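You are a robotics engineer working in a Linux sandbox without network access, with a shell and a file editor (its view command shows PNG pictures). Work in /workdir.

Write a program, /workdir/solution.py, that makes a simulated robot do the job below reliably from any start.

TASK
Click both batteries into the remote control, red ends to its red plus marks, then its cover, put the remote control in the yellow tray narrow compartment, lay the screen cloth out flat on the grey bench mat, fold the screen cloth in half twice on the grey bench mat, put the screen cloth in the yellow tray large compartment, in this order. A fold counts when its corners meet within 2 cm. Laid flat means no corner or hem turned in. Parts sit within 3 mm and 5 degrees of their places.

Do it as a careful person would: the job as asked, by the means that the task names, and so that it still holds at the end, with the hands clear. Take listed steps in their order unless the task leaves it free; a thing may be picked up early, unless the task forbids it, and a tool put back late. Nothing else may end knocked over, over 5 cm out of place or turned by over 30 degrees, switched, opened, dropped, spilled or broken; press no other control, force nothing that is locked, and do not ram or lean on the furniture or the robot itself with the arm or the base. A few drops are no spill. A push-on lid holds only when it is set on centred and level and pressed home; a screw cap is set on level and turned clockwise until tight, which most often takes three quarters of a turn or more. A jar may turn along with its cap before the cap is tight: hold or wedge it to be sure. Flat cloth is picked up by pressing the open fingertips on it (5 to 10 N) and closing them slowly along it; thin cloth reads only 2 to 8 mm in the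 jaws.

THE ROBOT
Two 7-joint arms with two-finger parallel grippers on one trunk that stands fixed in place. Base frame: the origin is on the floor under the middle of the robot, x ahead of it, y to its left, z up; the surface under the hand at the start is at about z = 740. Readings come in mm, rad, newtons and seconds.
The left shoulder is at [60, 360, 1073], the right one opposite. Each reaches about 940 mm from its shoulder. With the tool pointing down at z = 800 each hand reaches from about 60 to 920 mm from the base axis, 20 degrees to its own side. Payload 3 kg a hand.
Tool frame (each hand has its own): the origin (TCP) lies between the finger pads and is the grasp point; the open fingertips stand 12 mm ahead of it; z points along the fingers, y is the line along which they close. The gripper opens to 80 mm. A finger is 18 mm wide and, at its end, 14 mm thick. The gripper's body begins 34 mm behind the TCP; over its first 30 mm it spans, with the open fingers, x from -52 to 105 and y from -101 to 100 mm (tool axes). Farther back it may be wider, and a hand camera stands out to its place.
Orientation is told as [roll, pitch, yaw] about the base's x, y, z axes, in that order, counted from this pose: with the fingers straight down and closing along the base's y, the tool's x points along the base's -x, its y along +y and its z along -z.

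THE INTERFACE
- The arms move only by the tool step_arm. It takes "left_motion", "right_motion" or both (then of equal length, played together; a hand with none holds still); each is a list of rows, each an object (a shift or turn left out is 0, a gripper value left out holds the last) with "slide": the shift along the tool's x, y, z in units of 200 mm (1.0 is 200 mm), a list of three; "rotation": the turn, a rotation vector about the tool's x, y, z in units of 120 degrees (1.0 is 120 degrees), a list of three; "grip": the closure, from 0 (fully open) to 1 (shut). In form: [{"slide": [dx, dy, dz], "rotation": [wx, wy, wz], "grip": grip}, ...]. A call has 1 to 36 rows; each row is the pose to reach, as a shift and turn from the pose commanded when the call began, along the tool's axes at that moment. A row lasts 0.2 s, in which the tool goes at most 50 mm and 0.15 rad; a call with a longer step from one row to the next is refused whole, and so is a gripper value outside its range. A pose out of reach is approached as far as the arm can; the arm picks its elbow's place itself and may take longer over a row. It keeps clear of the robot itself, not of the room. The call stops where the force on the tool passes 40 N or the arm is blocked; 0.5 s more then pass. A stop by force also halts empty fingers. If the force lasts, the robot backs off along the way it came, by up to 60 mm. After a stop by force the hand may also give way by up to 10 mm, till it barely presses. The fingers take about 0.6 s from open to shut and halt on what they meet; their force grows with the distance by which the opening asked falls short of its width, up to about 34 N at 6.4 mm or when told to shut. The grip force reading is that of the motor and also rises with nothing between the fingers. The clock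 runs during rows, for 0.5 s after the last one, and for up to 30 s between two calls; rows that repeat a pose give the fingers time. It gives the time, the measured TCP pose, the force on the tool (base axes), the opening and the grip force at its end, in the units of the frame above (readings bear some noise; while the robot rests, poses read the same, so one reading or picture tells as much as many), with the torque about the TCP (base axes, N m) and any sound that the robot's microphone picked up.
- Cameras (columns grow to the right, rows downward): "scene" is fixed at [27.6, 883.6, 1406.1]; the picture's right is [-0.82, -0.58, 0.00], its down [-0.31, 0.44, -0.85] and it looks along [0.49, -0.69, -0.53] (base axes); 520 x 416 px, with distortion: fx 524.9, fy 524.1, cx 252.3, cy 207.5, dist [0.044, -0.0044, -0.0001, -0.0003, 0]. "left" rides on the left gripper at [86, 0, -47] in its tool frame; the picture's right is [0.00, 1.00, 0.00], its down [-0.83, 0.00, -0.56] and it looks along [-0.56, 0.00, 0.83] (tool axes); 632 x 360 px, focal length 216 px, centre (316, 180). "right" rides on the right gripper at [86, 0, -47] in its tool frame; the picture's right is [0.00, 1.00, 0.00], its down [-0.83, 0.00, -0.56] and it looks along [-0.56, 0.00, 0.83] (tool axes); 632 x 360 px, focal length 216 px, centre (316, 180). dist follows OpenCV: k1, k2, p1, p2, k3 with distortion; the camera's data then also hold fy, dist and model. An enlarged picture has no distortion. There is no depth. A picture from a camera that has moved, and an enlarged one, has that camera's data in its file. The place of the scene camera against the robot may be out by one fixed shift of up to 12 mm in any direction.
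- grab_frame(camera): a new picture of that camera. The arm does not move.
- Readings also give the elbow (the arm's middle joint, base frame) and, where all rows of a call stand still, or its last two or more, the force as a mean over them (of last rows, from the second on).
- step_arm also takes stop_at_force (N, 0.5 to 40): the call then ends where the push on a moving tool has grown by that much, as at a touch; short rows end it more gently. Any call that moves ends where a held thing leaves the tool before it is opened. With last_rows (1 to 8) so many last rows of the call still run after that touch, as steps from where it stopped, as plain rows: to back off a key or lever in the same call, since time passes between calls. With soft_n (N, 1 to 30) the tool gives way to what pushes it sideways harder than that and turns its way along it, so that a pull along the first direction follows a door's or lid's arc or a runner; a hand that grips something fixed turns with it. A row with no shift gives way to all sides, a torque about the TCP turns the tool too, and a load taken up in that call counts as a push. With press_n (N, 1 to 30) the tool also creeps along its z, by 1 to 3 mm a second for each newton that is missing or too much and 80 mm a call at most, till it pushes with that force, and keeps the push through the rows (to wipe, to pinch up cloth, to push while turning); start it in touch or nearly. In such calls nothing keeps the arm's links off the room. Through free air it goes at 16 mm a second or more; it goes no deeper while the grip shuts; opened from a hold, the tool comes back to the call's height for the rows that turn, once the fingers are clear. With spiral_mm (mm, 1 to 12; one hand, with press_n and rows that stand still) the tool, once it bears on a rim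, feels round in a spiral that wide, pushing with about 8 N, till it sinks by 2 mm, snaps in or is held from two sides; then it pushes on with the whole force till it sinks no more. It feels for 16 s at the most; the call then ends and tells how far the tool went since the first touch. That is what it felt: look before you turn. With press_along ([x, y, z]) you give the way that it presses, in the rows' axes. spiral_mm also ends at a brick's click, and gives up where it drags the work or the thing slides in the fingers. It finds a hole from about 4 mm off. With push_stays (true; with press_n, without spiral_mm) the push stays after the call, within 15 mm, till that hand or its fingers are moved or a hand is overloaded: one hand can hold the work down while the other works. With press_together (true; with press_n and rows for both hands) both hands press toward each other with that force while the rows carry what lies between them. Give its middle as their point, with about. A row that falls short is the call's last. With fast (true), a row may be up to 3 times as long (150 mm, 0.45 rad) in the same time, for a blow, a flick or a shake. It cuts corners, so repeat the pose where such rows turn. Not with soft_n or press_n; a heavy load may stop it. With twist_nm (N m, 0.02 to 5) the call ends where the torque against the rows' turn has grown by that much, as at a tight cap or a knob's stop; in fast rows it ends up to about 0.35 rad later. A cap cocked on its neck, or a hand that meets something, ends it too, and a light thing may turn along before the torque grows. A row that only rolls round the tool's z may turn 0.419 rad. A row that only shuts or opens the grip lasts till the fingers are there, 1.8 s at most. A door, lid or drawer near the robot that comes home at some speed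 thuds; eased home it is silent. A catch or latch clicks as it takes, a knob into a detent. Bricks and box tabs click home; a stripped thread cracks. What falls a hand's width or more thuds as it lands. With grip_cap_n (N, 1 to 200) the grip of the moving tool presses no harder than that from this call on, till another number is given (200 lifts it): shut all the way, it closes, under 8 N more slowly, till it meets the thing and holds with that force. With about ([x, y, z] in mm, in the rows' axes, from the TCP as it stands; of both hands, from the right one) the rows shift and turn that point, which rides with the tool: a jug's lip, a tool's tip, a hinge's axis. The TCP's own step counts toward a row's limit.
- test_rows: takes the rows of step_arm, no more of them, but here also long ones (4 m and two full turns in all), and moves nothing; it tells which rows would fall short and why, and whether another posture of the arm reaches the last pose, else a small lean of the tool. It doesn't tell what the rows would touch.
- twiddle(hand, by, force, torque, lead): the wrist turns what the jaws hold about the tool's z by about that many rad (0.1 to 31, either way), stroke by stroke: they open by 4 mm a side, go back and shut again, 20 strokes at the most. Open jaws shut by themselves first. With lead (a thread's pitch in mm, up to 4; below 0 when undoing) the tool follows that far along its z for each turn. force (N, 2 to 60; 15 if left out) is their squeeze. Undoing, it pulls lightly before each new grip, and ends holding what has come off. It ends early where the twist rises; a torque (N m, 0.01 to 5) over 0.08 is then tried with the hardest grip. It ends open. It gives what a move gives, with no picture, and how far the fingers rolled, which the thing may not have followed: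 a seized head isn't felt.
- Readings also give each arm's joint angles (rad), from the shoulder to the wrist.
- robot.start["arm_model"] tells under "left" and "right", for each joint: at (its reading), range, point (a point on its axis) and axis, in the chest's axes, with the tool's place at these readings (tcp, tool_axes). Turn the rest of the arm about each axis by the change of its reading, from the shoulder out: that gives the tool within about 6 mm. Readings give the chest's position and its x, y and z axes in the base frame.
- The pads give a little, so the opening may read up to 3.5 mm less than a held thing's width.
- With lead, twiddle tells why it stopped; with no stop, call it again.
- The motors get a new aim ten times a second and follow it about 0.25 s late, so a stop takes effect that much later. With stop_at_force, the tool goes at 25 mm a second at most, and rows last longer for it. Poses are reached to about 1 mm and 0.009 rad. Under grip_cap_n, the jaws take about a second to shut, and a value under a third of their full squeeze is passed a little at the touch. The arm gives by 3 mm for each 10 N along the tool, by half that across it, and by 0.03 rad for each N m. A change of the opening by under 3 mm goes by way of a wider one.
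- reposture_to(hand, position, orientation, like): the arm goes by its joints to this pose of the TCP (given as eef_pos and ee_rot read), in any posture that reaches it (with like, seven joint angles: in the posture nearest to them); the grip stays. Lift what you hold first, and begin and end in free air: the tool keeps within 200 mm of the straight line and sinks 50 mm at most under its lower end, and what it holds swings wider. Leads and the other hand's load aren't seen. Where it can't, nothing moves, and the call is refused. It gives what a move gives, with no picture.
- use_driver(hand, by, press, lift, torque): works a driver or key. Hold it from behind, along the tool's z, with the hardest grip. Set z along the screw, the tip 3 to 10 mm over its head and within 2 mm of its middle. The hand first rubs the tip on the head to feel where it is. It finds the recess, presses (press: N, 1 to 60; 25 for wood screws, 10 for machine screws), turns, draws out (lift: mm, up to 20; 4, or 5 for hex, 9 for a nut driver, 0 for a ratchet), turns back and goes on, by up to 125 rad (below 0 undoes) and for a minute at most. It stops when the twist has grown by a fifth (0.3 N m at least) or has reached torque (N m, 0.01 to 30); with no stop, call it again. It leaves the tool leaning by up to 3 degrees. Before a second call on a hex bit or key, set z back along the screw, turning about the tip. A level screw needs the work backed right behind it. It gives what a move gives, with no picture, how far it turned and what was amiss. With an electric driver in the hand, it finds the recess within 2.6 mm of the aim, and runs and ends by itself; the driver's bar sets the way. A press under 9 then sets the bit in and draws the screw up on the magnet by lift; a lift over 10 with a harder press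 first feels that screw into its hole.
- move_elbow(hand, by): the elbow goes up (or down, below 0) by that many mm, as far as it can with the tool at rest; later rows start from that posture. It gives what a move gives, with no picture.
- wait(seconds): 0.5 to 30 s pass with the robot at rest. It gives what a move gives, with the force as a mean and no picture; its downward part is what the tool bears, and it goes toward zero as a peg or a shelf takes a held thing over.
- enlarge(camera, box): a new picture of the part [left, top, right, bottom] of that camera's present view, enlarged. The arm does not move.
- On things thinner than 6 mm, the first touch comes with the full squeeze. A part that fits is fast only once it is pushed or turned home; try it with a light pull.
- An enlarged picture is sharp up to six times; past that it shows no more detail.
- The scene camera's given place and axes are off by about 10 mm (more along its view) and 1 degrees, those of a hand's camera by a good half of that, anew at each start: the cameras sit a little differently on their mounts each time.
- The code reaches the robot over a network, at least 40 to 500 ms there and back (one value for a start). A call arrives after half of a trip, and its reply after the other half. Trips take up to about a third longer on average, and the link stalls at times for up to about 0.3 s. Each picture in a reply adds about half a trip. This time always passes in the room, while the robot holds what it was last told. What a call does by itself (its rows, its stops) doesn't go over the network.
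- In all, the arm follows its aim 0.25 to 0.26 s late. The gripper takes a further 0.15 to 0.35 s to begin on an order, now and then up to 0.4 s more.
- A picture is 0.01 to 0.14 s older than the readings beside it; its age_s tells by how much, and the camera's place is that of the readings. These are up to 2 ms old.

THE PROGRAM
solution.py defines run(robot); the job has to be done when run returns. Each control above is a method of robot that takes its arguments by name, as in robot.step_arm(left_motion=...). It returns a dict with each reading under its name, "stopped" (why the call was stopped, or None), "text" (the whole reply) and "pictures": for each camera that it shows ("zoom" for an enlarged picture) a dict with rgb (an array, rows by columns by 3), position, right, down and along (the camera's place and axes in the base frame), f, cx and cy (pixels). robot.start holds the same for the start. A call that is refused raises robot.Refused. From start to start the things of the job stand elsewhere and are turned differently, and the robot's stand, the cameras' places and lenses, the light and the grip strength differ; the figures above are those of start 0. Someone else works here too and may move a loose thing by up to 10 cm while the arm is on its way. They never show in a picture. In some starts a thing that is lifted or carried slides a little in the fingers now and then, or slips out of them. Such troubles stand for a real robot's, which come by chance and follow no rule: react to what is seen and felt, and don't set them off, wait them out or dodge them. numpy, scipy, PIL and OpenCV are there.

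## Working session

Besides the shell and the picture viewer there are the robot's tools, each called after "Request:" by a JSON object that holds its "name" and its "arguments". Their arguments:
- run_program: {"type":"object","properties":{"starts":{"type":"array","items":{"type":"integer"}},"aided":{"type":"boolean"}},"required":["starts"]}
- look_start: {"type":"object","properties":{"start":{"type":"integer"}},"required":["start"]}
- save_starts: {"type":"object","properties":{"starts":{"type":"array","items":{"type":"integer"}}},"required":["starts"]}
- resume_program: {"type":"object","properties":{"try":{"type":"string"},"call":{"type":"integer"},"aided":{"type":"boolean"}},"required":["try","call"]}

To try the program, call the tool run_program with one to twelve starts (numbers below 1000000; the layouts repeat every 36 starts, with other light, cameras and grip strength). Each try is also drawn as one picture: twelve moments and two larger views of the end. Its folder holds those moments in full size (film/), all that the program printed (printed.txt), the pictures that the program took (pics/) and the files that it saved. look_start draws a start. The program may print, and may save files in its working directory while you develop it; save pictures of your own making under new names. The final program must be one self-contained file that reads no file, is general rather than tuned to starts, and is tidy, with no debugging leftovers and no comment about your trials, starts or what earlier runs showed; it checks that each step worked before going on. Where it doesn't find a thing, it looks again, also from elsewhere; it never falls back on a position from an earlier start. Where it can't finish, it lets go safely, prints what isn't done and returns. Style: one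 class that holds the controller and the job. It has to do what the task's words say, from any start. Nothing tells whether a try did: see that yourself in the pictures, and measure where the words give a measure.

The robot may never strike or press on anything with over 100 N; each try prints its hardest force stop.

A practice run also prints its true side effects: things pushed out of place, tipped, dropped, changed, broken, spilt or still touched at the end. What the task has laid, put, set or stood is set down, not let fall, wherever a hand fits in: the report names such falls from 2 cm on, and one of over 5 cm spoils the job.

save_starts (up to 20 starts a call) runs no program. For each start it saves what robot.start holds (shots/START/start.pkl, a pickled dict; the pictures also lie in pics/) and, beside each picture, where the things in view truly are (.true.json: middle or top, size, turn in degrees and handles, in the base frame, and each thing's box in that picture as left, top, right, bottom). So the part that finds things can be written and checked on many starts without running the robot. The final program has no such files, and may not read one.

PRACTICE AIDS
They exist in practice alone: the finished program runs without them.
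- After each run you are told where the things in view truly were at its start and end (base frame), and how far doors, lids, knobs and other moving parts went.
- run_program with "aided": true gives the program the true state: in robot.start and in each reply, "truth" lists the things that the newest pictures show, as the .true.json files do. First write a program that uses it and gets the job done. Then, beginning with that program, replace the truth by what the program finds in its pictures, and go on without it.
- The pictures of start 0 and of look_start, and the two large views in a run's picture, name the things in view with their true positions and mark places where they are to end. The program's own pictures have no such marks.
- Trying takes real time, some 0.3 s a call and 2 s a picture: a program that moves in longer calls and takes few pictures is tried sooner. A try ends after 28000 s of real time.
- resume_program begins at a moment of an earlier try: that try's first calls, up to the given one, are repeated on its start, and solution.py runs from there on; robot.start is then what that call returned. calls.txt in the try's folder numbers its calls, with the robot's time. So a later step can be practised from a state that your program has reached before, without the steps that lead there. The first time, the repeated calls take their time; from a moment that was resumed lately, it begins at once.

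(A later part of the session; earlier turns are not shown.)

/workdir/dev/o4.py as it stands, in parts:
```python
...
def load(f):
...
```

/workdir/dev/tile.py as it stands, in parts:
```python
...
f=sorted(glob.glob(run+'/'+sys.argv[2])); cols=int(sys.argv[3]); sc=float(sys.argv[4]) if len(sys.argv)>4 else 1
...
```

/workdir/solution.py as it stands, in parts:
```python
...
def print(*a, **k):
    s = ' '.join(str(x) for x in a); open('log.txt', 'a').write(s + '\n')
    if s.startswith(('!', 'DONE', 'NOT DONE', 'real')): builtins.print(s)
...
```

```bash
cd /workdir; cat src/e_cloth.py
```

```text
    # ---- the cloth ----

    def see_cloth(self, reach=215):
        """Looks at the cloth from above, till all of it is near the middle of the view."""
        elsewhere = [self.mat.centre + [0, shift] for shift in (0, -220, 220)]
        for _ in range(8):
            guess = self.cloth
            view = self.view_of("left", np.r_[guess.centre, TABLE], 1.85 * reach, reach, wrap(guess.yaw, 0, np.pi / 2))
            whole = self.find_cloth(view)
            if whole and np.linalg.norm(whole.centre - guess.centre) < 60:
                self.cloth = whole
                return whole
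            reach = max(reach, 215)
            rough = whole or self.spot(view, "orange", TABLE)
            if not rough and not elsewhere:
                break
            self.cloth = rough or box(elsewhere.pop(0), 0, TABLE)
        raise Unfinished("the cloth is not to be found")

    def cloth_site(self, board):
        """Where the flat cloth has the most room, and how much."""
        places = (self.mat.centre + grid(70, 300, 5)).reshape(-1, 2)
        square = wrap(self.tray.yaw, 0, np.pi / 2)
        best = []
        for yaw in np.radians(np.arange(-24, 25, 2)):
            site = box(places, yaw, TABLE, np.full(2, CLOTH_SIDE))
            corners = places[:, None] + turn(CORNERS * (CLOTH_SIDE / 2 - 15), yaw)
            spans = np.linalg.norm(corners - [SHOULDER[hand][:2] for hand in HANDS * 2], axis=-1)
            room = np.min([gap_between(site, self.tray), gap_between(site, board), margin_within(site, self.mat) + 10,
                           spans.min(1) - REACH[0] + 15, REACH[1] + 15 - spans.max(1)], 0)
            scores = np.minimum(room, 25) - 0.03 * np.linalg.norm(places - self.cloth.centre, axis=1) - 5 * abs(yaw - square)
            best.append((scores.max(), room[scores.argmax()], box(places[scores.argmax()], yaw, TABLE, site.size)))
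        return max(best, key=lambda option: option[0])[1:]

    def side_by_side(self, places, z, yaw):
        """Poses for the left and the right hand, with their cameras turned outward."""
        return {hand: pose(place, z, yaw + side * np.pi / 2) for hand, place, side in zip(HANDS, places, (-1, 1))}

    def drag(self, tools, ends):
        """Presses the shut fingertips on the cloth and draws them along to their ends."""
        self.travel({hand: raised(tool, 30) for hand, tool in tools.items()}, opening=0)
        self.move({hand: raised(tool, 3) for hand, tool in tools.items()}, step=12, stop_at_force=6)
        self.jaws(list(tools), [0] * 3, press_n=4)
        self.move({hand: np.r_[ends[hand], self.aim[hand][2:]] for hand in tools}, step=15, press_n=4)
        self.move({hand: raised(self.aim[hand], 50) for hand in tools})

    def lay_flat(self, site):
        """Pulls the far and the near corners outward in turn, till the cloth shows its full size every way."""
        for pull in range(9):
            cloth = self.see_cloth()
            tips = tips_of(cloth, site.yaw)
            yaw = angle_of(tips[:2].sum(0) - tips[2:].sum(0))
            tips = tips_of(cloth, yaw)
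            spans = [np.linalg.norm(np.subtract(*(edge_of(cloth, cloth.centre + aside * heading(way + np.pi / 2), way + back)
                                                  for back in (0, np.pi))))
                     for way in (yaw, yaw + np.pi / 2) for aside in np.linspace(-0.35, 0.35, 7) * cloth.size[1]]
            print('  flat', round(cloth.area / CLOTH_SIDE ** 2, 3), round(min(spans)), self.robot.truth['screen cloth'][0]['lies_open'])
            if pull % 2 == 0 and cloth.area > V['flat'] * CLOTH_SIDE ** 2 and min(spans) > V['span'] and min(gap_between(cloth, thing) for thing in (self.tray, self.board)) > 0:
                return cloth
            edge = slice(2, 4) if pull % 2 else slice(0, 2)
            inward = (tips.mean(0) - tips) / np.linalg.norm(tips.mean(0) - tips, axis=1, keepdims=True)
            ends = site.centre + turn(CORNERS * (CLOTH_SIDE / 2 - V['slack']) + [V['over'] * (1 - pull % 2), 0], site.yaw)
            self.drag(self.side_by_side((tips + 28 * inward)[edge], CLOTH_TOUCH, site.yaw), dict(zip(HANDS, ends[edge])))
            self.cloth = site
        raise Unfinished("the cloth does not lie flat")

    def press_on(self, tools, opening, force):
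        """Presses the open fingertips on the cloth."""
        self.move({hand: raised(tool, 25) for hand, tool in tools.items()})
        self.move({hand: [raised(tool, 25), raised(tool, 15), raised(tool, 3)] for hand, tool in tools.items()}, step=12, opening=opening)
        self.jaws(list(tools), [opening] * 4, press_n=force, grip_cap_n=30)

    def shut(self, hands, force):
        """Shuts the nearly closed jaws on the pleat between them, and gives the hands that have got none."""
        for attempt in range(3):
            if attempt:
                self.jaws(weak, [max(map(self.opening, weak)) + 7], press_n=force)
            self.jaws(weak if attempt else hands, [0] * 6, press_n=force)
            print('  pinch', *[f"{self.opening(hand)}/{self.reading[hand + '_grip_force']:.0f}" for hand in hands], *extra(self.reading))
            weak = [hand for hand in hands if self.reading[hand + "_grip_force"] < 15 and self.opening(hand) > 1.2]
            if not weak:
                break
        return [hand for hand in hands if self.opening(hand) <= 1.2]

    def pinch(self, tools, opening, k):
        """Gathers a pleat in each hand; a hand that gets none tries again, wider and harder. Tells whether all hold."""
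        self.travel({hand: raised(tool, 35) for hand, tool in tools.items()}, opening=opening)
        for more in (0, 4, 8):
            width, force = opening + 2 * more, V['F' + k] + more
            self.press_on(tools, width, force)
            self.jaws(list(tools), np.arange(width - V['step'], 8, -V['step']), press_n=force)
            tools = {hand: tools[hand] for hand in self.shut(list(tools), force)}
            if not tools:
                return True
        return False

    def fold(self, tools, opening, goal, way, k):
        """Lifts the cloth by two points of its fold line and lays it down along `way`, the line ending at the goal."""
        middle = np.mean([tool[:2] for tool in tools.values()], 0)

        def pair(place, z, stretch=V['stretch' + k]):
            return {hand: pose(place + (tool[:2] - middle) * stretch, z, tool[5]) for hand, tool in tools.items()}

        peek(self, k, 'before', way, middle)
        if self.pinch(tools, opening, k):
            peek(self, k, 'pinched', way, middle)
            self.move(pair(middle, 785, 1), step=15)
            peek(self, k, 'low', way, middle)
            if k == '2' and V['regrasp']:
                inward = self.aim["left"][:2] - self.aim["right"][:2]
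                tools["right"] = tools["right"] + np.r_[22 * inward / np.linalg.norm(inward), 0, 0, 0, 0]
                self.move({hand: np.r_[self.aim[hand][:2], 765 if hand == "left" else 757, self.aim[hand][3:]] for hand in HANDS}, step=10)
                self.jaws(["right"], [20, 40, 56])
                self.move({"right": [raised(self.aim["right"], 30), raised(tools["right"], 33), raised(tools["right"], 4)]}, step=12)
                eye(self, 'right')
                self.jaws(["right"], [46, 36, 26, 16, 8, 0, 0, 0, 0, 0])
                eye(self, 'right')
                self.move(pair(middle, 785, 1), step=15)
                peek(self, k, 'low', way, middle)
            self.move(pair(middle, 840), step=30)
            for back, z, step in V['lay' + k]:
                self.move(pair(goal - back * way, z), step=step)
                peek(self, k, z, way, middle)
            print('  laid', [self.opening(hand) for hand in tools], extra(self.reading))
        self.jaws(list(tools), [40, 40])
        self.move({hand: raised(self.aim[hand], 80) for hand in tools})

    def first_fold(self, cloth):
        yaw = wrap(cloth.yaw, 0, np.pi / 2)
        tips = tips_of(cloth, yaw)
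        far, near = tips[:2].mean(0), tips[2:].mean(0)
        yaw, middle = angle_of(far - near), (far + near) / 2
        way = heading(yaw + np.pi / 2)
        middle = middle + V['bias1'] * way
        tools = {hand: pose(middle + side * (CLOTH_SIDE / 2 - V['inset']) * heading(yaw), CLOTH_TOUCH, yaw)
                 for hand, side in zip(HANDS, (1, -1))}
        self.fold(tools, V['W1'], middle + 75 * way, way, '1')

    def bare_margin(self, cloth, hem, yaw):
        """How far the lower layer sticks out at this point of its hem: the upper layer's edge casts a shadow."""
        view = self.picture("left", np.r_[hem + 20 * heading(yaw + np.pi / 2), cloth.z], 70)
        band = hem + turn(grid(40, 30, 0.5) + [0, 30], yaw)
        inside = cv2.erode(np.uint8(coloured(view, "orange")), np.ones((5, 5)))
        shades = self.sample(view, np.where(inside, view.tones.brightness, np.nan), band, cloth.z)
        rises = np.nan_to_num(shades[4:] / shades[:-4] - 1).mean(1)
        print('  rise', rises.max().round(3), 1 + rises.argmax() / 2, np.sort(rises)[-12].round(3))
        return 1 + rises.argmax() / 2 if rises.max() > 0.015 else 0.0

    def second_fold(self, cloth):
        tips = tips_of(cloth, wrap(cloth.yaw, 0, np.pi))
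        yaw, middle = angle_of(tips[1] - tips[3]), (tips[1] + tips[3]) / 2
        along, across = heading(yaw), heading(yaw + np.pi / 2)
        spine = edge_of(cloth, (tips[0] + tips[2]) / 2 + V['bias2'] * along - 40 * across, yaw + np.pi / 2)
        hem = edge_of(cloth, middle + V['biash'] * along + 40 * across, yaw - np.pi / 2)
        print('  skew', ((spine - hem) @ along).round(1), turn(tips - middle, -yaw).round().tolist(), turn(np.array(self.robot.truth['screen cloth'][0]['own_corners'])[:, :2] - middle, -yaw).round().tolist())
        margin = self.bare_margin(cloth, hem, yaw)
        print('  margin', margin, 'middle width', np.linalg.norm(spine - hem).round(1))
        tools = self.side_by_side([spine - V['spine'] * across, hem + min(margin - 11.5, 8) * across], CLOTH_TOUCH, yaw)
        self.fold(tools, V['W2'], (tools["left"] + tools["right"])[:2] / 2 - 75 * along, -along, '2')

    @staticmethod
    def pinning(place, toward, opening, z, tilt, side):
        """The pose with one fingertip at the place and the other out from it at that angle, `tilt` rad higher.

        `side` tells which of the fingers is the first: 1 for the one on the tool's -y side, else -1.
        """
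        tool = pose(place, z, toward - side * np.pi / 2, 0, side * tilt)
        tool[:3] -= axes_of(tool) @ [0, -side * opening / 2, TIP] + [0, 0, TIP]
        return tool

    def turn_over(self, cloth):
        tips = tips_of(cloth, wrap(cloth.yaw, 0, np.pi))
        yaw = angle_of(tips[1] - tips[3])
        along, across = heading(yaw), heading(yaw + np.pi / 2)
        K = corners(self)[:, :2]
        W, sides = V['Wc'], {"left": 1, "right": -1}
        edge = {"right": K[1] + 16 * across - along,
                "left": edge_of(cloth, tips[0] - 38 * along - 30 * across, yaw + np.pi / 2) + 30 * along - 4 * across}
        openings = np.r_[np.linspace(W, 11, 9), 5]
        paths = {hand: [self.pinning(edge[hand] + (1.5 - W) * along, yaw, width, CLOTH_TOUCH + 1,
                                     -1.3 * (hand == "right") / (max(width, 30) + 14), side) for width in openings] for hand, side in sides.items()}
        self.travel({hand: raised(path[0], 35) for hand, path in paths.items()}, opening=W)
        self.press_on({hand: path[0] for hand, path in paths.items()}, W, 10)
        self.play({hand: [raised(tool, self.aim[hand][2] - path[0][2]) for tool in path[:-1]] for hand, path in paths.items()},
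                  np.r_[openings[1:-1], openings[-2]], press_n=10)
        self.play({hand: [np.r_[path[-1][:2], self.aim[hand][2:]]] * 10 for hand, path in paths.items()}, 0, press_n=3)
        peek(self, 'c', 'pinched', -along, cloth.centre)
        start = {hand: self.aim[hand].copy() for hand in HANDS}
        K = corners(self)[:, :2]
        span = (start["right"][:2] - (K[0] + K[3]) / 2) @ along - (W + V['short'])
        self.move({hand: [pose(tool[:2] - span * (1 - np.cos(swing)) / 2 * along, 764 + 100 * np.sin(swing), tool[5])
                          for swing in np.linspace(0, np.pi, 22)[1:]] for hand, tool in start.items()})
        peek(self, 'c', 'over', -along, cloth.centre)
        pins = {"left": self.aim["left"][:2] + 40 * along - 22 * across, "right": self.aim["right"][:2] + 40 * along}
        self.jaws(HANDS, [15, 30, 30])
        self.move({hand: raised(self.aim[hand], 45) for hand in HANDS}, step=12)
        openings = np.linspace(0, 78, 22)
        paths = {hand: [self.pinning(pins[hand], yaw + np.pi, width, CLOTH_TOUCH + 3, 0.07, -side) for width in openings] for hand, side in sides.items()}
        for hand in HANDS:
            paths[hand] = [np.r_[tool[:5], wrap(tool[5], start[hand][5])] for tool in paths[hand]]
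        self.move({hand: raised(path[0], 50) for hand, path in paths.items()}, opening=0)
        self.press_on({hand: path[0] for hand, path in paths.items()}, 0, 4)
        self.play({hand: [raised(tool, self.aim[hand][2] - path[0][2]) for tool in path[1:]] for hand, path in paths.items()}, openings[1:], press_n=4)
        self.move({hand: raised(self.aim[hand], 60) for hand in HANDS}, step=12)

    def straddle(self, cloth, lead):
        """Stands the open fingers on the mat either side of the corner that lies at that angle; gives how far from its tip."""
        out, aside = turn(cloth.outline - cloth.centre, -lead).T
        depth = next(depth for depth in range(V['deep'], 0, -1) if np.ptp(aside[out > out.max() - depth]) < 71)
        span = aside[out > out.max() - depth]
        place = cloth.centre + turn([out.max() - depth + 9, (span.min() + span.max()) / 2], lead)
        tool = pose(place, TABLE + TIP, self.wrist_yaw("left", place, lead, np.pi))
        self.travel({"left": raised(tool, 35)}, opening=78)
        self.press_on({"left": tool}, 78, V['F3'])
        return depth - 9

    def square_up(self, cloth, lead):
        self.straddle(cloth, lead)
        self.jaws(["left"], [70, 62, 54, 46, 38, 30, 22, V['sq'], V['sq']], press_n=V['F3'])
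        peek(self, '3', 'pinched', heading(lead), cloth.centre)
        self.jaws(["left"], [40, 60, 78])
        self.move({"left": raised(self.aim["left"], 50)})

    def stow_cloth(self, cloth, lead):
        hand, goal = "left", self.in_tray(LARGE)
        depth = self.straddle(cloth, lead)
        self.jaws([hand], np.arange(70, 8, -8), press_n=V['F3'])
        self.jaws([hand], [0] * 8, press_n=V['F3'])
        peek(self, '3', 'pinched', heading(lead), cloth.centre)
        grip = self.aim[hand].copy()
        ends = [goal.yaw + np.pi / 4 + quarter * np.pi / 2 for quarter in range(4)]
        def merit(end):
            places = goal.centre + np.outer([-125, 95], heading(end))
            return min(self.reach_margin(hand, places), 40, *(200 * self.wrist_margin(hand, place, grip[5] + end - lead) - 20 for place in places)) - abs(wrap(end - lead))
        end = max(ends, key=merit)
        yaw = self.wrist_yaw(hand, goal.centre, grip[5] + end - lead)
        rest = goal.centre + (116 - depth) * heading(end)
        print('  stow', depth, np.degrees([lead, end]).round(), round(merit(end)))
        self.move({hand: [pose(grip[:2] - back * heading(lead), z, grip[5]) for back, z in ((0, 780), (60, 880), (130, 960), (130, 1000))]}, step=20)
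        peek(self, '3', 'hang', heading(lead), cloth.centre)
        self.move({hand: pose(rest - V['back3'] * heading(end), 1000, yaw)}, step=20)
        for back, z in ((V['back3'], 955), (0.67 * V['back3'], 900), (0, 763)):
            self.move({hand: pose(rest - back * heading(end), z, yaw)}, step=18)
            peek(self, '3', z, heading(end), goal.centre)
        self.jaws([hand], [16, 28, 40, 44])
        self.let_go(hand, 44)
```

```bash
cd /workdir; cat src/c_see.py src/d_remote.py
```

```text
    def sample(self, view, image, xy, z):
        """The image's values at these places on the level plane at height z; nan outside the view."""
        xy = np.asarray(xy, float)
        pixels = self.project(view, np.concatenate([xy, np.full(xy.shape[:-1] + (1,), z)], -1))
        return map_coordinates(np.float32(image), np.moveaxis(pixels[..., ::-1], -1, 0), order=1, cval=np.nan)

    def patches(self, view, mask, z, least):
        """The mask's whole patches of at least that area, as boxes on the level plane at height z, largest first."""
        contours, family = cv2.findContours(np.uint8(mask), cv2.RETR_CCOMP, cv2.CHAIN_APPROX_NONE)
        outlines = [np.float32(self.locate(view, contour[:, 0], z)) for index, contour in enumerate(contours)
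                    if family[0, index, 3] < 0 and len(contour) > 12
                    and ((contour > 0) & (contour < np.array(mask.shape[::-1]) - 1)).all()]
        boxes = [box_round(outline) for outline in outlines if cv2.contourArea(outline) > least]
        return sorted(boxes, key=lambda patch: -patch.area)

    def snap(self, layers, guess, size, z, rounds):
        """Shifts and turns a rectangle to where the (view, image) layers rise most on the way out across its sides.

        Each round gives a step in mm, how many steps it shifts, and how many it turns.
        """
        points, normals = rim_of(size, size.sum() / 60)
        centre, yaw = guess.centre, guess.yaw
        for step, shifts, turns in rounds:
            centres = centre + grid(shifts * step, shifts * step, step).reshape(-1, 1, 2)
            yaws = yaw + np.arange(-turns, turns + 1) * step / np.linalg.norm(size / 2)
            rims = [points + way * (0.7 * step + 0.3) * normals for way in (1, -1)]
            rises = np.array([[np.subtract(*(self.sample(view, image, centres + turn(rim, angle), z) for rim in rims))
                               for angle in yaws] for view, image in layers])
            scores = np.clip(np.nan_to_num(rises), -0.1, 0.25).max(0).mean(-1)
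            best = np.unravel_index(scores.argmax(), scores.shape)
            centre, yaw = centres[best[1], 0], yaws[best[0]]
        return SimpleNamespace(centre=centre, yaw=yaw, size=size, z=z, score=scores.max())

    def at_height(self, view, thing, z, new_z):
        """Moves a thing that was taken to lie at height z to the height where it really lies."""
        place = self.camera(view)[0]
        thing.centre = place[:2] + (thing.centre - place[:2]) * (place[2] - new_z) / (place[2] - z)
        thing.z = new_z
        return thing

    def height_by_size(self, view, z, ratio):
        """The height of a thing that looks `ratio` times its size when taken to lie at height z."""
        camera_z = self.camera(view)[0][2]
        return camera_z - (camera_z - z) / ratio

    @staticmethod
    def floor_at(height, floors):
        """The floor that is at about this height, else the height itself."""
        nearest = min(floors, key=lambda floor: abs(floor - height))
        return nearest if height < nearest + 4.5 else min(height, TABLE + 45)

    def spot(self, view, colour, z):
        """Roughly where the largest patch of that colour lies, though it may be partly hidden."""
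        count, _, stats, middles = cv2.connectedComponentsWithStats(np.uint8(coloured(view, colour)))
        if count < 2 or stats[1:, cv2.CC_STAT_AREA].max() < 2500:
            return None
        return box(self.locate(view, middles[1 + stats[1:, cv2.CC_STAT_AREA].argmax()], z), 0.0, z)

    def find_remote(self, view):
        """The remote control, by its label and its two red plus marks. Its yaw points from the bay to the label."""
        top = BOARD_TOP + REMOTE_SIZE[2]
        model = LABEL_PLACE - PLUS_PLACES.mean(0)
        for level in (1.05, 0.85, 1.3):
            for label in self.patches(view, view.tones.brightness > level, top, 600):
                if np.abs(label.size - LABEL_SIZE).max() > 6:
                    continue
                for yaw in (label.yaw, label.yaw + np.pi):
                    areas = [label.centre + turn(grid(9, 8, 0.4) + plus - LABEL_PLACE, yaw) for plus in PLUS_PLACES]
                    reds = [np.nan_to_num(self.sample(view, view.tones.redness, area, top)) for area in areas]
                    if not 0.015 < min(red.mean() for red in reds) <= max(red.mean() for red in reds) < 0.35:
                        continue
                    marks = np.mean([np.average(area, (0, 1), np.dstack([red, red])) for area, red in zip(areas, reds)], 0)
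                    height = self.height_by_size(view, top, np.linalg.norm(label.centre - marks) / np.linalg.norm(model))
                    remote = SimpleNamespace(centre=marks, yaw=angle_of(label.centre - marks) - angle_of(model), view=view)
                    remote.floor = self.floor_at(height - REMOTE_SIZE[2], (TABLE, TRAY_FLOOR, BOARD_TOP))
                    self.at_height(view, remote, top, remote.floor + REMOTE_SIZE[2])
                    remote.centre = remote.centre - turn(PLUS_PLACES.mean(0), remote.yaw)
                    remote.dbg = height
                    return remote
        return None

    def find_batteries(self, view, z=BOARD_TOP + BATTERY_RADIUS):
        """The batteries in view, taken to lie at height z. Their yaws point to their red ends."""
        blue, red = coloured(view, "blue"), coloured(view, "red")
        ends = self.patches(view, red, z, 90)
        found = []
        for battery in self.patches(view, cv2.morphologyEx(np.uint8(blue | red), cv2.MORPH_CLOSE, np.ones((3, 3))), z, 450):
            offsets = [turn(end.centre - battery.centre, -battery.yaw) for end in ends]
            offsets = [offset[0] for offset in offsets if np.abs(np.abs(offset) - [17, 0]).max() < 5]
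            if np.abs(battery.size - BATTERY_SIZE).max() < 10 and len(offsets) == 1:
                battery.yaw += np.pi * (offsets[0] < 0)
                battery.centre = battery.centre + 0.7 * heading(battery.yaw)
                battery.z = z
                found.append(battery)
        return found

    def find_loose_battery(self, view):
        """Of the batteries that lie in no slot, the one nearest to where the last was."""
        seated = self.remote.floor + SEATED
        loose = [battery for battery in self.find_batteries(view, seated) if self.slot_of(battery) is None]
        for battery in loose:
            height = self.height_by_size(view, seated, battery.size[0] / BATTERY_SIZE[0]) - BATTERY_RADIUS
            self.at_height(view, battery, seated, self.floor_at(height, (TABLE, BOARD_TOP)) + BATTERY_RADIUS)
        return min(loose, key=lambda battery: np.linalg.norm(battery.centre - self.battery.centre), default=None)

    def find_cover(self, view):
        for level in (0.65, 0.75, 0.55, 0.9, 0.45):
            for cover in self.patches(view, view.tones.brightness < level, BOARD_TOP + COVER_SIZE[2], 2200):
                if np.abs(cover.size - COVER_SIZE[:2] - 2).max() < 9 and cover.area > 0.88 * cover.size.prod():
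                    z = (BOARD_TOP if self.board and gap_to(self.board, cover.centre) < 0 else TABLE) + COVER_SIZE[2]
                    self.at_height(view, cover, BOARD_TOP + COVER_SIZE[2], z)
                    return self.snap([(view, view.tones.brightness)], cover, COVER_SIZE[:2], z, [(1.2, 4, 2), (0.2, 5, 4)])
        return None

    def find_board(self, view, guess):
        board = self.snap([(view, -view.tones.brightness)], guess, BOARD_SIZE, BOARD_TOP, [(6, 20, 10), (2, 3, 3), (0.7, 3, 3)])
        print('  board', board.centre.round(1), np.degrees(board.yaw).round(1), round(board.score, 2))
        return board if board.score > 0.05 else None

    def find_mat(self, views):
        """The grey mat lies square to the robot, between paler or coloured surfaces."""
        layers = [(view, view.tones.brightness + view.tones.saturation) for view in views]
        mat = self.snap(layers, box([500, 100], 0, TABLE), MAT_SIZE, TABLE, [(5, 36, 0), (2.5, 3, 0)])
        print('  mat', mat.centre.round(1), round(mat.score, 2))
        return mat if mat.score > 0.07 else None

    def find_cloth(self, view):
        """The largest orange patch on the mat."""
        for patch in self.patches(view, coloured(view, "orange"), TABLE + 2, 9000):
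            if gap_to(self.mat, patch.centre) < 0:
                patch.z, patch.view = TABLE + 2, view
                return patch
        return None

    def find_tray(self, view):
        """The tray, if all of it is in view. Its yaw points to the narrow compartment."""
        for patch in self.patches(view, coloured(view, "yellow"), TRAY_RIM, 0.7 * TRAY_SIZE.prod()):
            if np.abs(patch.size - TRAY_SIZE).max() < 12:
                across = grid(12, 80, 1.0) + [DIVIDER, 0]
                yaws = (patch.yaw, patch.yaw + np.pi)
                profiles = [np.nanmedian(self.sample(view, view.tones.brightness, patch.centre + turn(across, yaw),
                                                     TRAY_RIM - 5), 0) for yaw in yaws]
                patch.yaw, patch.z = yaws[np.argmax(np.ptp(profiles, axis=1))], TRAY_RIM
                return patch
        return None

    def view_of(self, hand, target, distance, reach, yaw=None):
        """A view from straight above, with the target a little beyond the middle and so clear of the fingers."""
        facing = self.arm_heading(hand, target)
        if self.reach_margin(hand, target) < 90 and np.linalg.norm(target[:2] - SHOULDER[hand][:2]) < 500:
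            facing += 2 * YAW_MIDDLE[hand]
        yaw = facing if yaw is None else wrap(yaw, facing, np.pi)
        beside = np.r_[heading(yaw) * max(0, reach - 0.33 * distance), 0]
        self.travel({hand: self.viewpoint(target + beside, distance, yaw)})
        return self.picture(hand, target, reach)

    def seek(self, name, finder, distance=165, reach=55):
        """Looks at a thing from close by. Where it is not at its last place, searches for it from higher up."""
        guess = getattr(self, name)
        places = [guess.centre + offset for offset in ([0, 0], [0, 170], [0, -170], [-90, 60], [90, -60], [0, 380])]
        for _ in range(12):
            target = np.r_[guess.centre, guess.z]
            found = finder(self.view_of(self.hand_for(target), target, distance, reach, guess.yaw + np.pi / 2))
            if found and np.linalg.norm(found.centre - guess.centre) < 0.08 * distance:
                setattr(self, name, found)
                return found
            while not found and places:
                target = np.r_[np.clip(places.pop(0), [340, -450], [660, 550]), guess.z]
                found = finder(self.view_of(self.hand_for(target), target, max(distance, 320), reach + 130))
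            if not found:
                break
            guess = found
        raise Unfinished(f"the {name} is not to be found")

    # ---- getting ready ----

    def calibrate(self, hand, target):
        """Finds how the hand's camera sits on its mount, from five views of a thing that shows detail."""
        facing = self.arm_heading(hand, target)
        for swing in (0.9, 0.6):
            views = []
            for yaw, pitch, distance, shift in ((0, NADIR, 260, (0, 0)), (swing, NADIR, 200, (0, 60)), (0, 0.15, 190, (0, 0)),
                                                (-swing, NADIR, 200, (0, -60)), (0, NADIR, 190, (60, 0))):
                middle = target + np.r_[turn(shift, facing + yaw), 0]
                self.travel({hand: self.viewpoint(middle, distance, facing + yaw, pitch)})
                views.append(self.picture(hand, target, 95))
            lens = self.fit_lens(views)
            print('  lens', hand, lens if lens is None else lens.round(1), getattr(self, 'debug', 0))
            if lens is not None:
                self.lens[hand] = lens
                return

    def survey(self):
        """Finds all the things of the job roughly, and calibrates both cameras on them."""
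        for x, shift in ((520, 0), (600, 30), (540, -110), (430, 110)):
            targets = {"left": np.array([x, 280 + shift, TABLE]), "right": np.array([x, -200 + shift, TABLE])}
            self.travel({hand: self.viewpoint(target, 370, 0) for hand, target in targets.items()})
            left, right = self.picture("left"), self.picture("right")
            near = self.picture("right", targets["right"], 210)
            self.mat = self.find_mat([left, right])
            self.tray = self.find_tray(left) or self.spot(left, "yellow", TRAY_RIM)
            self.cloth = self.mat and (self.find_cloth(left) or self.find_cloth(right))
            self.battery = next(iter(self.find_batteries(near)), None)
            self.board = self.battery and self.find_board(near, self.battery)
            if self.mat and self.tray and self.cloth and self.board:
                break
        else:
            raise Unfinished("the things of the job are not all to be found")
        self.calibrate("left", np.r_[self.cloth.centre, TABLE + 15])
        self.see_tray()
        self.calibrate("right", np.r_[self.board.centre, TABLE + 15])
        self.mat = self.find_mat([left, right]) or self.mat
        self.board = self.find_board(near, self.board) or self.board
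        self.remote = self.find_remote(near) or self.board
        self.cover = self.find_cover(near) or self.board

    def free_place(self, size, near, yaws, hands):
        """A place on the mat, close to `near` and within the hands' reach, with room for a thing of that size."""
        places = (self.mat.centre + grid(220, 440, 10)).reshape(-1, 2)
        reach = np.array([min(self.reach_margin(hand, place) for hand in hands) for place in places])
        scores = []
        for yaw in yaws:
            points = places[:, None] + turn(rim_of(size, 20)[0], yaw)
            room = np.min([gap_to(thing, points) for thing in (self.board, self.tray, self.cloth)]
                          + [30 - gap_to(self.mat, points)], 0).min(1)
            scores.append(np.minimum(np.minimum(room, reach), 20) - 0.02 * np.linalg.norm(places - near, axis=1))
        best = np.unravel_index(np.argmax(scores), np.shape(scores))
        return box(places[best[1]], yaws[best[0]], TABLE)

    # ---- handling rigid things ----

    def ways_to_carry(self, thing, goal):
        """Each hand's ways to take the thing to the goal, as (margin in mm, hand, half turn of the grip), best first."""
        ways = [(min(self.reach_margin(hand, [thing.centre, goal.centre]), 30 + 5 * (hand == "right"),
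                     *(200 * self.wrist_margin(hand, end.centre, end.yaw + flip) - 20 for end in (thing, goal))), hand, flip)
                for hand in HANDS for flip in (0, np.pi)]
        return sorted(ways, reverse=True)

    def tool_at(self, hand, thing, z, flip=0.0):
        return pose(thing.centre, z, self.wrist_yaw(hand, thing.centre, thing.yaw + flip))

    def grasp(self, hand, tool, width):
        """Closes the jaws at the pose. Tells whether they hold something of that width; if not, they let go."""
        self.travel({hand: raised(tool, 30)}, opening=width + 14, height=805)
        self.move({hand: tool}, step=10, stop_at_force=8)
        if np.abs(self.aim[hand] - tool)[:3].max() < 4:
            self.jaws([hand], [0, 0])
            if self.holds(hand, width):
                return True
        print('  no grasp', (self.aim[hand] - tool).round(1), self.opening(hand), extra(self.reading))
        self.let_go(hand, width + 14)
        return False

    def holds(self, hand, width):
        return -4 < self.opening(hand) - width < 2.5

    def carry(self, hand, tool, height, width):
        """Takes what the hand holds slowly to over the pose, at that height. Tells whether it is still held."""
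        over = np.r_[tool[:2], height, tool[3:]]
        reached = self.move({hand: [np.r_[self.aim[hand][:2], height, self.aim[hand][3:]], over]}, step=16)
        if not reached: print('  carry', (self.aim[hand] - over).round(2), self.opening(hand), extra(self.reading))
        return reached and self.holds(hand, width)

    def lower(self, hand, tool, start, beyond, force=5):
        """Lowers what the hand holds until it touches, and gives how far over the pose that was."""
        self.move({hand: raised(tool, start)}, step=10, stop_at_force=12)
        self.move({hand: raised(tool, -beyond)}, step=2.5, stop_at_force=force)
        print('  lower', (self.measured(hand) - tool)[:3].round(1), self.opening(hand), self.heard[-12:])
        return self.measured(hand)[2] - tool[2]

    def let_go(self, hand, opening):
        self.jaws([hand], [opening] * 2)
        self.move({hand: raised(self.aim[hand], 30)}, step=15)

    def set_down(self, hand, tool, height, width):
        if self.carry(hand, tool, height, width) or self.holds(hand, width):
            self.lower(hand, np.r_[self.aim[hand][:2], tool[2], self.aim[hand][3:]], 12, 14)
        self.let_go(hand, width + 6)

    def true_up(self, hand, tool):
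        """The pose, corrected for how far the hand stands off its aim as its camera's data tell."""
        return tool - np.r_[(self.picture(hand).tool - self.aim[hand])[:2], 0, 0, 0, 0]

    def press(self, xy, top, yaw, force):
        """Presses a part down with the shut fingertips, and gives how far over `top` it then stands."""
        hand = max(HANDS, key=lambda hand: min(self.reach_margin(hand, xy), 5 * (hand == "right")))
        tool = pose(xy, top + TIP, self.wrist_yaw(hand, xy, yaw, np.pi))
        self.travel({hand: raised(tool, 18)}, opening=0, height=805)
        self.move({hand: raised(tool, -0.35 * force)}, step=2.5, stop_at_force=force)
        over = self.measured(hand)[2] - tool[2]
        print('  press', round(over, 1), self.reading[hand + '_wrist_force'], self.heard[-12:])
        self.move({hand: raised(self.aim[hand], 25)})
        return over

    # ---- the remote control ----

    def see_remote(self):
        return self.seek("remote", self.find_remote, reach=72)

    def on_remote(self, local):
        return box(self.remote.centre + turn(local, self.remote.yaw), self.remote.yaw, self.remote.floor)

    def slot_of(self, battery):
        """The slot in which the battery lies with its red end to the plus mark, if any."""
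        for index, slot in enumerate(SLOTS):
            offset = turn(battery.centre - self.on_remote(slot).centre, -self.remote.yaw)
            if (np.abs(offset) < [4.5, 2.5]).all() and abs(wrap(battery.yaw - self.remote.yaw)) < 0.12:
                return index
        return None

    def insert_battery(self, slot, tilt):
        """Lays a loose battery in the slot, with the hand tilted away from the other slot by that angle."""
        battery = self.seek("battery", self.find_loose_battery)
        goal = self.on_remote(slot)
        width, depth = 2 * BATTERY_RADIUS, 8.5 if tilt else 7.5
        height = max(goal.z + REMOTE_SIZE[2], battery.z) + depth + 13
        margin, hand, flip = self.ways_to_carry(battery, goal)[0]
        direct = margin > -15
        if not direct:
            hands = [max(HANDS, key=lambda hand: self.reach_margin(hand, end.centre)) for end in (battery, goal)]
            goal = self.free_place(np.array([60.0, 60.0]), battery.centre, [goal.yaw + np.pi / 2], hands)
            margin, hand, flip = self.ways_to_carry(battery, goal)[0]
        print(' battery', battery.centre.round(), battery.z, hand, round(margin), direct)
        grip = self.tool_at(hand, battery, battery.z + depth, flip)
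        if not self.grasp(hand, grip, width):
            return
        if not direct:
            self.battery = goal
            return self.set_down(hand, self.tool_at(hand, goal, goal.z + BATTERY_RADIUS + depth, flip), height, width)
        tool = self.tool_at(hand, goal, goal.z + SEATED + 4.5, flip)
        tool[3] = -tilt * np.sign(slot[1]) * np.cos(flip)
        tool[:3] -= axes_of(tool)[:, 2] * depth
        if self.carry(hand, tool, height, width) and -2.5 < self.lower(hand, self.true_up(hand, tool), 12, 5) < 9:
            return self.let_go(hand, width + 6)
        self.set_down(hand, grip, height, width)

    def fit_batteries(self):
        pressed = set()
        for _ in range(16):
            remote = self.see_remote()
            filled = {self.slot_of(battery) for battery in self.find_batteries(remote.view, remote.floor + SEATED)} - {None}
            pressed &= filled
            if len(pressed) == len(SLOTS):
                return
            if filled - pressed:
                index = min(filled - pressed)
                top = remote.floor + SEATED + BATTERY_RADIUS
                if self.press(self.on_remote(SLOTS[index]).centre, top, remote.yaw, 20) < 1.2:
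                    pressed.add(index)
            else:
                outward = [np.linalg.norm(self.on_remote(slot * [1, 11]).centre - self.cloth.centre) for slot in SLOTS]
                index = min({0, 1} - filled, key=outward.__getitem__)
                self.insert_battery(SLOTS[index], 0.35 * len(filled))
        raise Unfinished("the batteries do not click in")

    def fit_cover(self):
        width = COVER_SIZE[1]
        for _ in range(7):
            cover = self.seek("cover", self.find_cover)
            remote = self.see_remote()
            goal = self.on_remote(BAY)
            cover.yaw = wrap(cover.yaw, goal.yaw, np.pi)
            _, hand, flip = self.ways_to_carry(cover, goal)[0]
            grip = self.tool_at(hand, cover, cover.z - 1, flip)
            if not self.grasp(hand, grip, width):
                continue
            tool = self.tool_at(hand, goal, remote.z - 1, flip)
            if self.carry(hand, tool, tool[2] + 25, width):
                tool = self.true_up(hand, tool)
                for nudge in ([0, 0], [-1.2, 0], [-0.4, 1.0], [-0.4, -1.0], [1.0, 0]):
                    over = self.lower(hand, tool + np.r_[turn(nudge, goal.yaw), 0, 0, 0, 0], 23, 6, force=7)
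                    if over < 7 or not self.holds(hand, width):
                        break
                    self.move({hand: raised(self.aim[hand], 4)})
                if -3 < over < 7:
                    self.let_go(hand, width + 12)
                    self.see_remote()
                    if abs(self.press(self.on_remote(BAY).centre, remote.z, remote.yaw, 25)) < 1.8:
                        return
                    continue
            self.set_down(hand, grip, tool[2] + 25, width)
        raise Unfinished("the cover does not click on")

    def see_tray(self):
        return self.seek("tray", self.find_tray, distance=400, reach=170)

    def in_tray(self, along):
        return box(self.tray.centre + along * heading(self.tray.yaw), self.tray.yaw + np.pi / 2, TRAY_FLOOR)

    def move_remote(self, goal):
        """Sets the remote control down at the goal, either way round, or as far on the way as one hand can."""
        remote, width = self.remote, REMOTE_SIZE[1]
        goals = [box(goal.centre, goal.yaw + end, goal.z) for end in (0, np.pi)]
        (margin, hand, flip), goal = max(((self.ways_to_carry(remote, goal)[0], goal) for goal in goals), key=lambda way: way[0][0])
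        if margin < -15:
            goal = self.free_place(REMOTE_SIZE[:2] + [0, 50], goal.centre, [0, np.pi / 4, np.pi / 2, -np.pi / 4], HANDS)
            goals = [box(goal.centre, goal.yaw + end, goal.z) for end in (0, np.pi)]
            (margin, hand, flip), goal = max(((self.ways_to_carry(remote, goal)[0], goal) for goal in goals), key=lambda way: way[0][0])
        print(' remote', remote.centre.round(), remote.floor, goal.centre.round(), hand, round(margin))
        rise = REMOTE_SIZE[2] - 3
        if self.grasp(hand, self.tool_at(hand, remote, remote.floor + rise, flip), width):
            self.set_down(hand, self.tool_at(hand, goal, goal.z + rise, flip), TABLE + 54 + rise, width)
            self.remote = box(self.aim[hand], goal.yaw, goal.z + REMOTE_SIZE[2])

    def stow_remote(self):
        for _ in range(8):
            self.see_tray()
            remote, goal = self.see_remote(), self.in_tray(NARROW)
            offset = turn(remote.centre - goal.centre, -goal.yaw)
            print('  offset', offset.round(1), remote.dbg)
            if (np.abs(offset) < 20).all() and abs(wrap(remote.yaw - goal.yaw, 0, np.pi)) < 0.2 and remote.floor < TRAY_FLOOR + 6:
                return
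            self.move_remote(goal)
        raise Unfinished("the remote control does not go into the tray")
```

```bash
cd /workdir; cat dev/k1.py dev/kk.py dev/cx.py dev/rec.py dev/t6.py dev/lg.sh; nproc
```

```text
L0 = [(175, 930, 30), (175, 900, 30), (115, 865, 20), (0, 762, 20)]
V = dict(flat=0.93, span=300, over=10, slack=15, lay1=L0, lay2=L0, bias1=0, inset=18, W1=50, F1=10, F2=8, F3=2, step=8, bias2=6, biash=4.5, spine=2, W2=50, stretch1=1, stretch2=1,
         regrasp=0, conv=0, Wc=44, short=14, deep=40, sq=16, back3=205)
V.update([dict(), dict(regrasp=1), dict(conv=1), dict(F3=5), dict(regrasp=1, F3=5), dict(conv=1, F3=5)][N // 36 % 6])
def corners(j): return np.array(j.robot.truth['screen cloth'][0]['own_corners'])
fmt = lambda L: ' '.join('(%d %d)' % tuple(d) for d in np.round(L))
def gaps(j, tag):
    K = corners(j)[:, :2]; yaw = wrap(j.cloth.yaw, 0, np.pi / 2)
    if tag == 'strip': L = turn(K - K[0], -yaw); print('!', tag, fmt([L[3], L[2] - L[1]]))
    elif tag != 'flat':
        yaw = wrap(j.cloth.yaw + np.pi / 4, angle_of(K.mean(0) - j.cloth.centre), np.pi / 2)
        print('!', tag, fmt(turn(K[[0, 3, 2, 1]] - K.mean(0), -yaw)), 'max', round(max(np.linalg.norm(a - b) for a in K for b in K)), 'adj', round(np.linalg.norm(K - np.roll(K, 1, 0), axis=1).max()))
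    views[tag] = (j.cloth, K, j.lens)
views = {}
def peek(j, k, tag, way, middle):
    if k == '1' or tag in ('before', 930, 865, 955) or (k, tag) in (('2', 900), ('2', 'pinched'), ('2', 762)): return
    if tag == 'low': views[k + 'low'] = [j.picture(h) for h in HANDS]
    elif tag in ('pinched', 'over'): eye(j, 'right' if k == 'c' else 'left')
    else: scene(j, np.r_[middle, 870 if tag == 'hang' else 790], 190)
    K = corners(j); D = turn((K[[0, 3, 2, 1]] - K.mean(0))[:, :2], -angle_of(way))
    print('  c' + k, tag, fmt(D), K[[0, 3, 2, 1], 2] - 740 if tag in ('hang', 'over') else '', [j.opening(h) for h in HANDS])
def run(robot):
    t0 = time.time(); robot = Rec(robot); j = Job(robot)
    try:
        j.survey(); room, site = j.cloth_site(j.board); print(' site', round(room), site.centre.round(), round(np.degrees(site.yaw)))
        c = j.lay_flat(site); gaps(j, 'flat')
        j.first_fold(c); c = j.see_cloth(); gaps(j, 'strip'); print('  call', len(robot.log) - 1); yaw = wrap(c.yaw, 0, np.pi)
        (j.turn_over if V['conv'] else j.second_fold)(c); c = j.see_cloth(140); gaps(j, 'quarter'); print('  call', len(robot.log) - 1)
        lead = lambda c: wrap(c.yaw + np.pi / 4, yaw - (0.75 if V['conv'] else 0.25) * np.pi, np.pi / 2)
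        j.square_up(c, lead(c)); c = j.see_cloth(140); gaps(j, 'squared'); print('  call', len(robot.log) - 1)
        j.stow_cloth(c, lead(c)); j.cloth = j.in_tray(LARGE); c = j.see_cloth(140); gaps(j, 'tray'); print('DONE', turn(c.centre - j.in_tray(LARGE).centre, -j.tray.yaw).round(), round(np.degrees(wrap(c.yaw - j.tray.yaw, 0, np.pi / 2))), round(time.time() - t0))
    except Unfinished as e: print('NOT DONE', e)
    pickle.dump(views, open('views.pkl', 'wb'))

def cloth_truth(j, tag=''):
    c = j.robot.truth['screen cloth'][0]; K = np.array(c['own_corners'])
    gap = max(np.linalg.norm(a - b) for a in K for b in K)
    print('!', tag, 'gap %.0f' % gap, K.astype(int).tolist(), 'top', c['top_z'], 'open', c['lies_open'])
    return K
def scene(j, centre, half=220):
    if not hasattr(j, 'sc'): j.sc = j.robot.grab_frame(camera='scene')['pictures']['scene']
    p = j.sc; q = np.array([p['right'], p['down'], p['along']]) @ (np.array(centre) - p['position'])
    u = q[:2] / q[2] * p['f'] + [p['cx'], p['cy']]; w = half / q[2] * p['f']
    j.robot.enlarge(camera='scene', box=[int(max(0, u[0] - w)), int(max(0, u[1] - w * .8)), int(min(520, u[0] + w)), int(min(416, u[1] + w * .8))])
def eye(j, h='left'): j.robot.enlarge(camera=h, box=[176, 190, 456, 348])
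def show(j, h, tag=''):
    r = j.reading; print('!', tag, h[0], r[h + '_eef_pos'], r[h + '_ee_rot'], 'F', r[h + '_wrist_force'], 'M', r[h + '_moment'], 'open', r[h + '_opening'], r[h + '_grip_force'], extra(r))
def resumed(robot):
    robot = Rec(robot)
    if 'left_eef_pos' not in robot.start: robot.start = robot.wait(seconds=0.5)
    return Job(robot)
def variant(tag):
    for k in range(99):
        try: os.mkdir(f'/workdir/var/{tag}_{k}'); return k
        except FileExistsError: pass
def scoop_pose(inner, yaw, side, W, h):
    roll = side * np.arcsin(h / (max(W, 30) + 14)); t = pose(inner, 0, yaw, 0, roll); A = axes_of(t)
    t[:2] -= (A @ [0, side * W / 2, TIP])[:2]
    t[2] = TABLE + 0.2 - (A @ [0, -side * (W / 2 + 14), TIP])[2]
    return t

import pickle, time
class Rec:
    def __init__(s, robot): s._r = robot; s.start = robot.start; s.Refused = robot.Refused; s.log = [('start', {}, robot.start)]; s.truth = {}; s.note(robot.start)
    def note(s, r):
        for n in {t['name'] for t in r.get('truth', [])}: s.truth[n] = [t for t in r['truth'] if t['name'] == n]
    def __getattr__(s, n):
        f = getattr(s._r, n)
        def g(**kw):
            t = time.time(); r = f(**kw); r['real'] = time.time() - t; s.log.append((n, kw, r)); s.note(r)
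            if 'limit at 40' in r.get('text', ''): print('  HARD', len(s.log) - 1, {k: (len(v) if isinstance(v, list) else v) for k, v in kw.items()}, [s.log[-2][2].get(h + k) for h in HANDS for k in ('_eef_pos', '_wrist_force', '_opening')], r['text'].replace('\n', ' | '))
            return r
        return g
    def dump(s): pickle.dump(s.log, open('log.pkl', 'wb'))
def extra(r):
    return [l[:160] for l in r['text'].split('\n') if not any(l.startswith(k) for k in ('left_', 'right_', 'chest', 'time_s', 'right joints', 'left joints'))]
def run(robot):
    t0 = time.time(); robot = Rec(robot); j = Job(robot)
    try:
        j.survey(); j.fit_batteries(); j.fit_cover(); j.stow_remote(); print('DONE')
    except Unfinished as e: print('NOT DONE', e)
    print('real', round(time.time() - t0))
#!/bin/bash
# lg.sh run : condensed logs sorted by variant
for n in $(ls -d /workdir/runs/$1_start* | sed 's/.*start//' | sort -n); do echo "== $n v$((n/36%6)) L$((n%36)): $(grep -v -E "lens|board|  mat|rise|  laid|HARD|skew|site|${2:-xxxx}" /workdir/runs/$1_start$n/log.txt | sed 's/stops so far.*//; s/middle width.*//; s/^ *//' | cut -c1-110 | tr '\n' '|')"; done
2
```

```bash
cd /workdir; grep -h real runs/034_start*/log.txt | tr '\n' ' '; echo; grep -h DONE runs/057_start*/log.txt | tr '\n' ' '; ls runs/034_start6/pics | head -80 | tr '\n' ' '; cat runs/034_start6/log.txt | cut -c1-150; cat dev/ld.py dev/tile.py; python3 -c "
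import json;print(json.dumps(json.load(open('shots/6/'+[f for f in __import__('os').listdir('shots/6') if f.endswith('true.json')][0])))[:2500])" 2>/dev/null || ls shots/6 shots/6/pics
```

```text
real 235 real 323 real 26 real 308 real 407 real 521 real 700 real 388 real 800 real 348 
DONE [10.  0.] -4 664 DONE [ 2. -1.] 4 621 DONE [-18.  -4.] -11 846 DONE [-51. -22.] 20 757 DONE [15.  9.] -2 595 DONE [ -81. -328.] -10 588 DONE [-4.  6.] 0 773 DONE [-1. -3.] 3 700 DONE [-80.  14.] 18 692 DONE [ 33. -40.] -18 654 DONE [  27. -283.] -7 568 DONE [20.  8.] 9 526 000_left.json 000_left.png 000_right.json 000_right.png 000_scene.json 000_scene.png 002_left.json 002_left.png 003_right.json 003_right.png 004_zoom.json 004_zoom.png 008_zoom.json 008_zoom.png 011_zoom.json 011_zoom.png 013_zoom.json 013_zoom.png 016_zoom.json 016_zoom.png 018_zoom.json 018_zoom.png 022_zoom.json 022_zoom.png 025_zoom.json 025_zoom.png 027_zoom.json 027_zoom.png 030_zoom.json 030_zoom.png 032_zoom.json 032_zoom.png 036_zoom.json 036_zoom.png 040_zoom.json 040_zoom.png 048_right.json 048_right.png 059_zoom.json 059_zoom.png 070_zoom.json 070_zoom.png 074_zoom.json 074_zoom.png 076_zoom.json 076_zoom.png 085_right.json 085_right.png 097_zoom.json 097_zoom.png 107_zoom.json 107_zoom.png 110_zoom.json 110_zoom.png 114_zoom.json 114_zoom.png 123_right.json 123_right.png 133_zoom.json 133_zoom.png 143_zoom.json 143_zoom.png 147_zoom.json 147_zoom.png 165_zoom.json 165_zoom.png 167_zoom.json 167_zoom.png   mat [482.5 -72. ] 0.1
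  board [ 439.  -268.4] 90.6 0.11
  lens left [ 0.7  1.4 -1.5 -0.7 -1.2  1. ] (array([1395,  129,   83,  124,  153]), np.float64(0.104))
  lens right [ 4.   1.1 -2.8 -0.9  0.4  0.1] (array([830, 154, 123, 150, 172]), np.float64(0.103))
 battery [ 460. -205.] 755.0 right 35 True
  lower [-0.  -0.6  0.2] 12.8 
  press -0.1 [-0.6, -1.1, 4.9]  snap
 battery [ 496. -204.] 755.0 right 31 True
  lower [-0.5 -0.4  2.6] 12.7  snap
  press -0.3 [0.2, -1.6, 4.5]  snap snap
  lower [ 0.2 -0.5  0.5] 44.8 ap snap snap
  press 0.2 [-0.6, 1.0, 4.6] ap snap snap
  offset [-689.3   -8.9] 776.0156273418388
 remote [ 397. -267.] 748.0 [567. 402.] left 30
  lower [-1.  -0.8 -0.1] 45.5 ap snap snap
  offset [-0.6 -0.3] 771.1495207823938
DONE
real 388
import sys, pickle, glob, numpy as np, cv2
src=''.join(open(f).read() for f in sorted(glob.glob('/workdir/src/*.py')))
exec(src.split('\ndef run(robot)')[0])
def mk():
    st=pickle.load(open('/workdir/shots/0/start.pkl','rb'))
    return Job(SimpleNamespace(start=st))
def sheet(ims,cols,scale=1,name='/workdir/v/a.png'):
    ims=[cv2.resize(np.dstack([i]*3) if i.ndim==2 else i,None,fx=scale,fy=scale,interpolation=cv2.INTER_AREA) for i in ims]
    h=max(i.shape[0] for i in ims); w=max(i.shape[1] for i in ims); rows=-(-len(ims)//cols)
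    S=np.zeros((rows*h,cols*w,3),np.uint8)
    for k,i in enumerate(ims): S[k//cols*h:k//cols*h+i.shape[0],k%cols*w:k%cols*w+i.shape[1]]=i
    cv2.imwrite(name,S[:,:,::-1])
import json
def view_from(png, hand):
    d=json.load(open(png[:-3]+'json')); v=SimpleNamespace(hand=hand)
    axes=np.array([d['right'],d['down'],d['along']]).T@CAMERA_AXES.T
    v.tool=np.r_[np.array(d['position'])-axes@CAMERA_PLACE,Rotation.from_matrix(axes@TOOL_DOWN).as_euler('xyz')]
    v.rgb=cv2.imread(png)[:,:,::-1].copy(); v.focal=d['f']; v.centre=np.array([d['cx'],d['cy']])-.5; v.tones=tones_of(v.rgb); return v
import cv2,glob,numpy as np,sys,os
# tile.py run pattern cols [scale] [from] [to]
run=sorted(glob.glob('/workdir/runs/%s*'%sys.argv[1]))[-1] if sys.argv[1]!='last' else sorted(glob.glob('/workdir/runs/*'))[-1]
f=sorted(glob.glob(run+'/'+sys.argv[2])); cols=int(sys.argv[3]); sc=float(sys.argv[4]) if len(sys.argv)>4 else 1
if len(sys.argv)>5: f=f[int(sys.argv[5]):int(sys.argv[6]) if len(sys.argv)>6 else None]
print(run,[os.path.basename(x) for x in f])
im=[cv2.imread(x) for x in f]
H=max(i.shape[0] for i in im); W=max(i.shape[1] for i in im)
out=[]
for i,x in zip(im,f):
    o=np.zeros((H,W,3),np.uint8); o[:i.shape[0],:i.shape[1]]=i
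    o=cv2.resize(o,None,fx=sc,fy=sc,interpolation=cv2.INTER_AREA if sc<1 else cv2.INTER_CUBIC)
    cv2.putText(o,os.path.basename(x)[:-4],(3,14),0,0.5,(0,255,255),1); out.append(o)
while len(out)%cols: out.append(out[0]*0)
cv2.imwrite('/workdir/v/a.png',np.vstack([np.hstack(out[i:i+cols]) for i in range(0,len(out),cols)]))
shots/6:
pics
start.pkl

shots/6/pics:
000_left.json
000_left.png
000_left.true.json
000_right.json
000_right.png
000_right.true.json
000_scene.json
000_scene.png
000_scene.true.json
```

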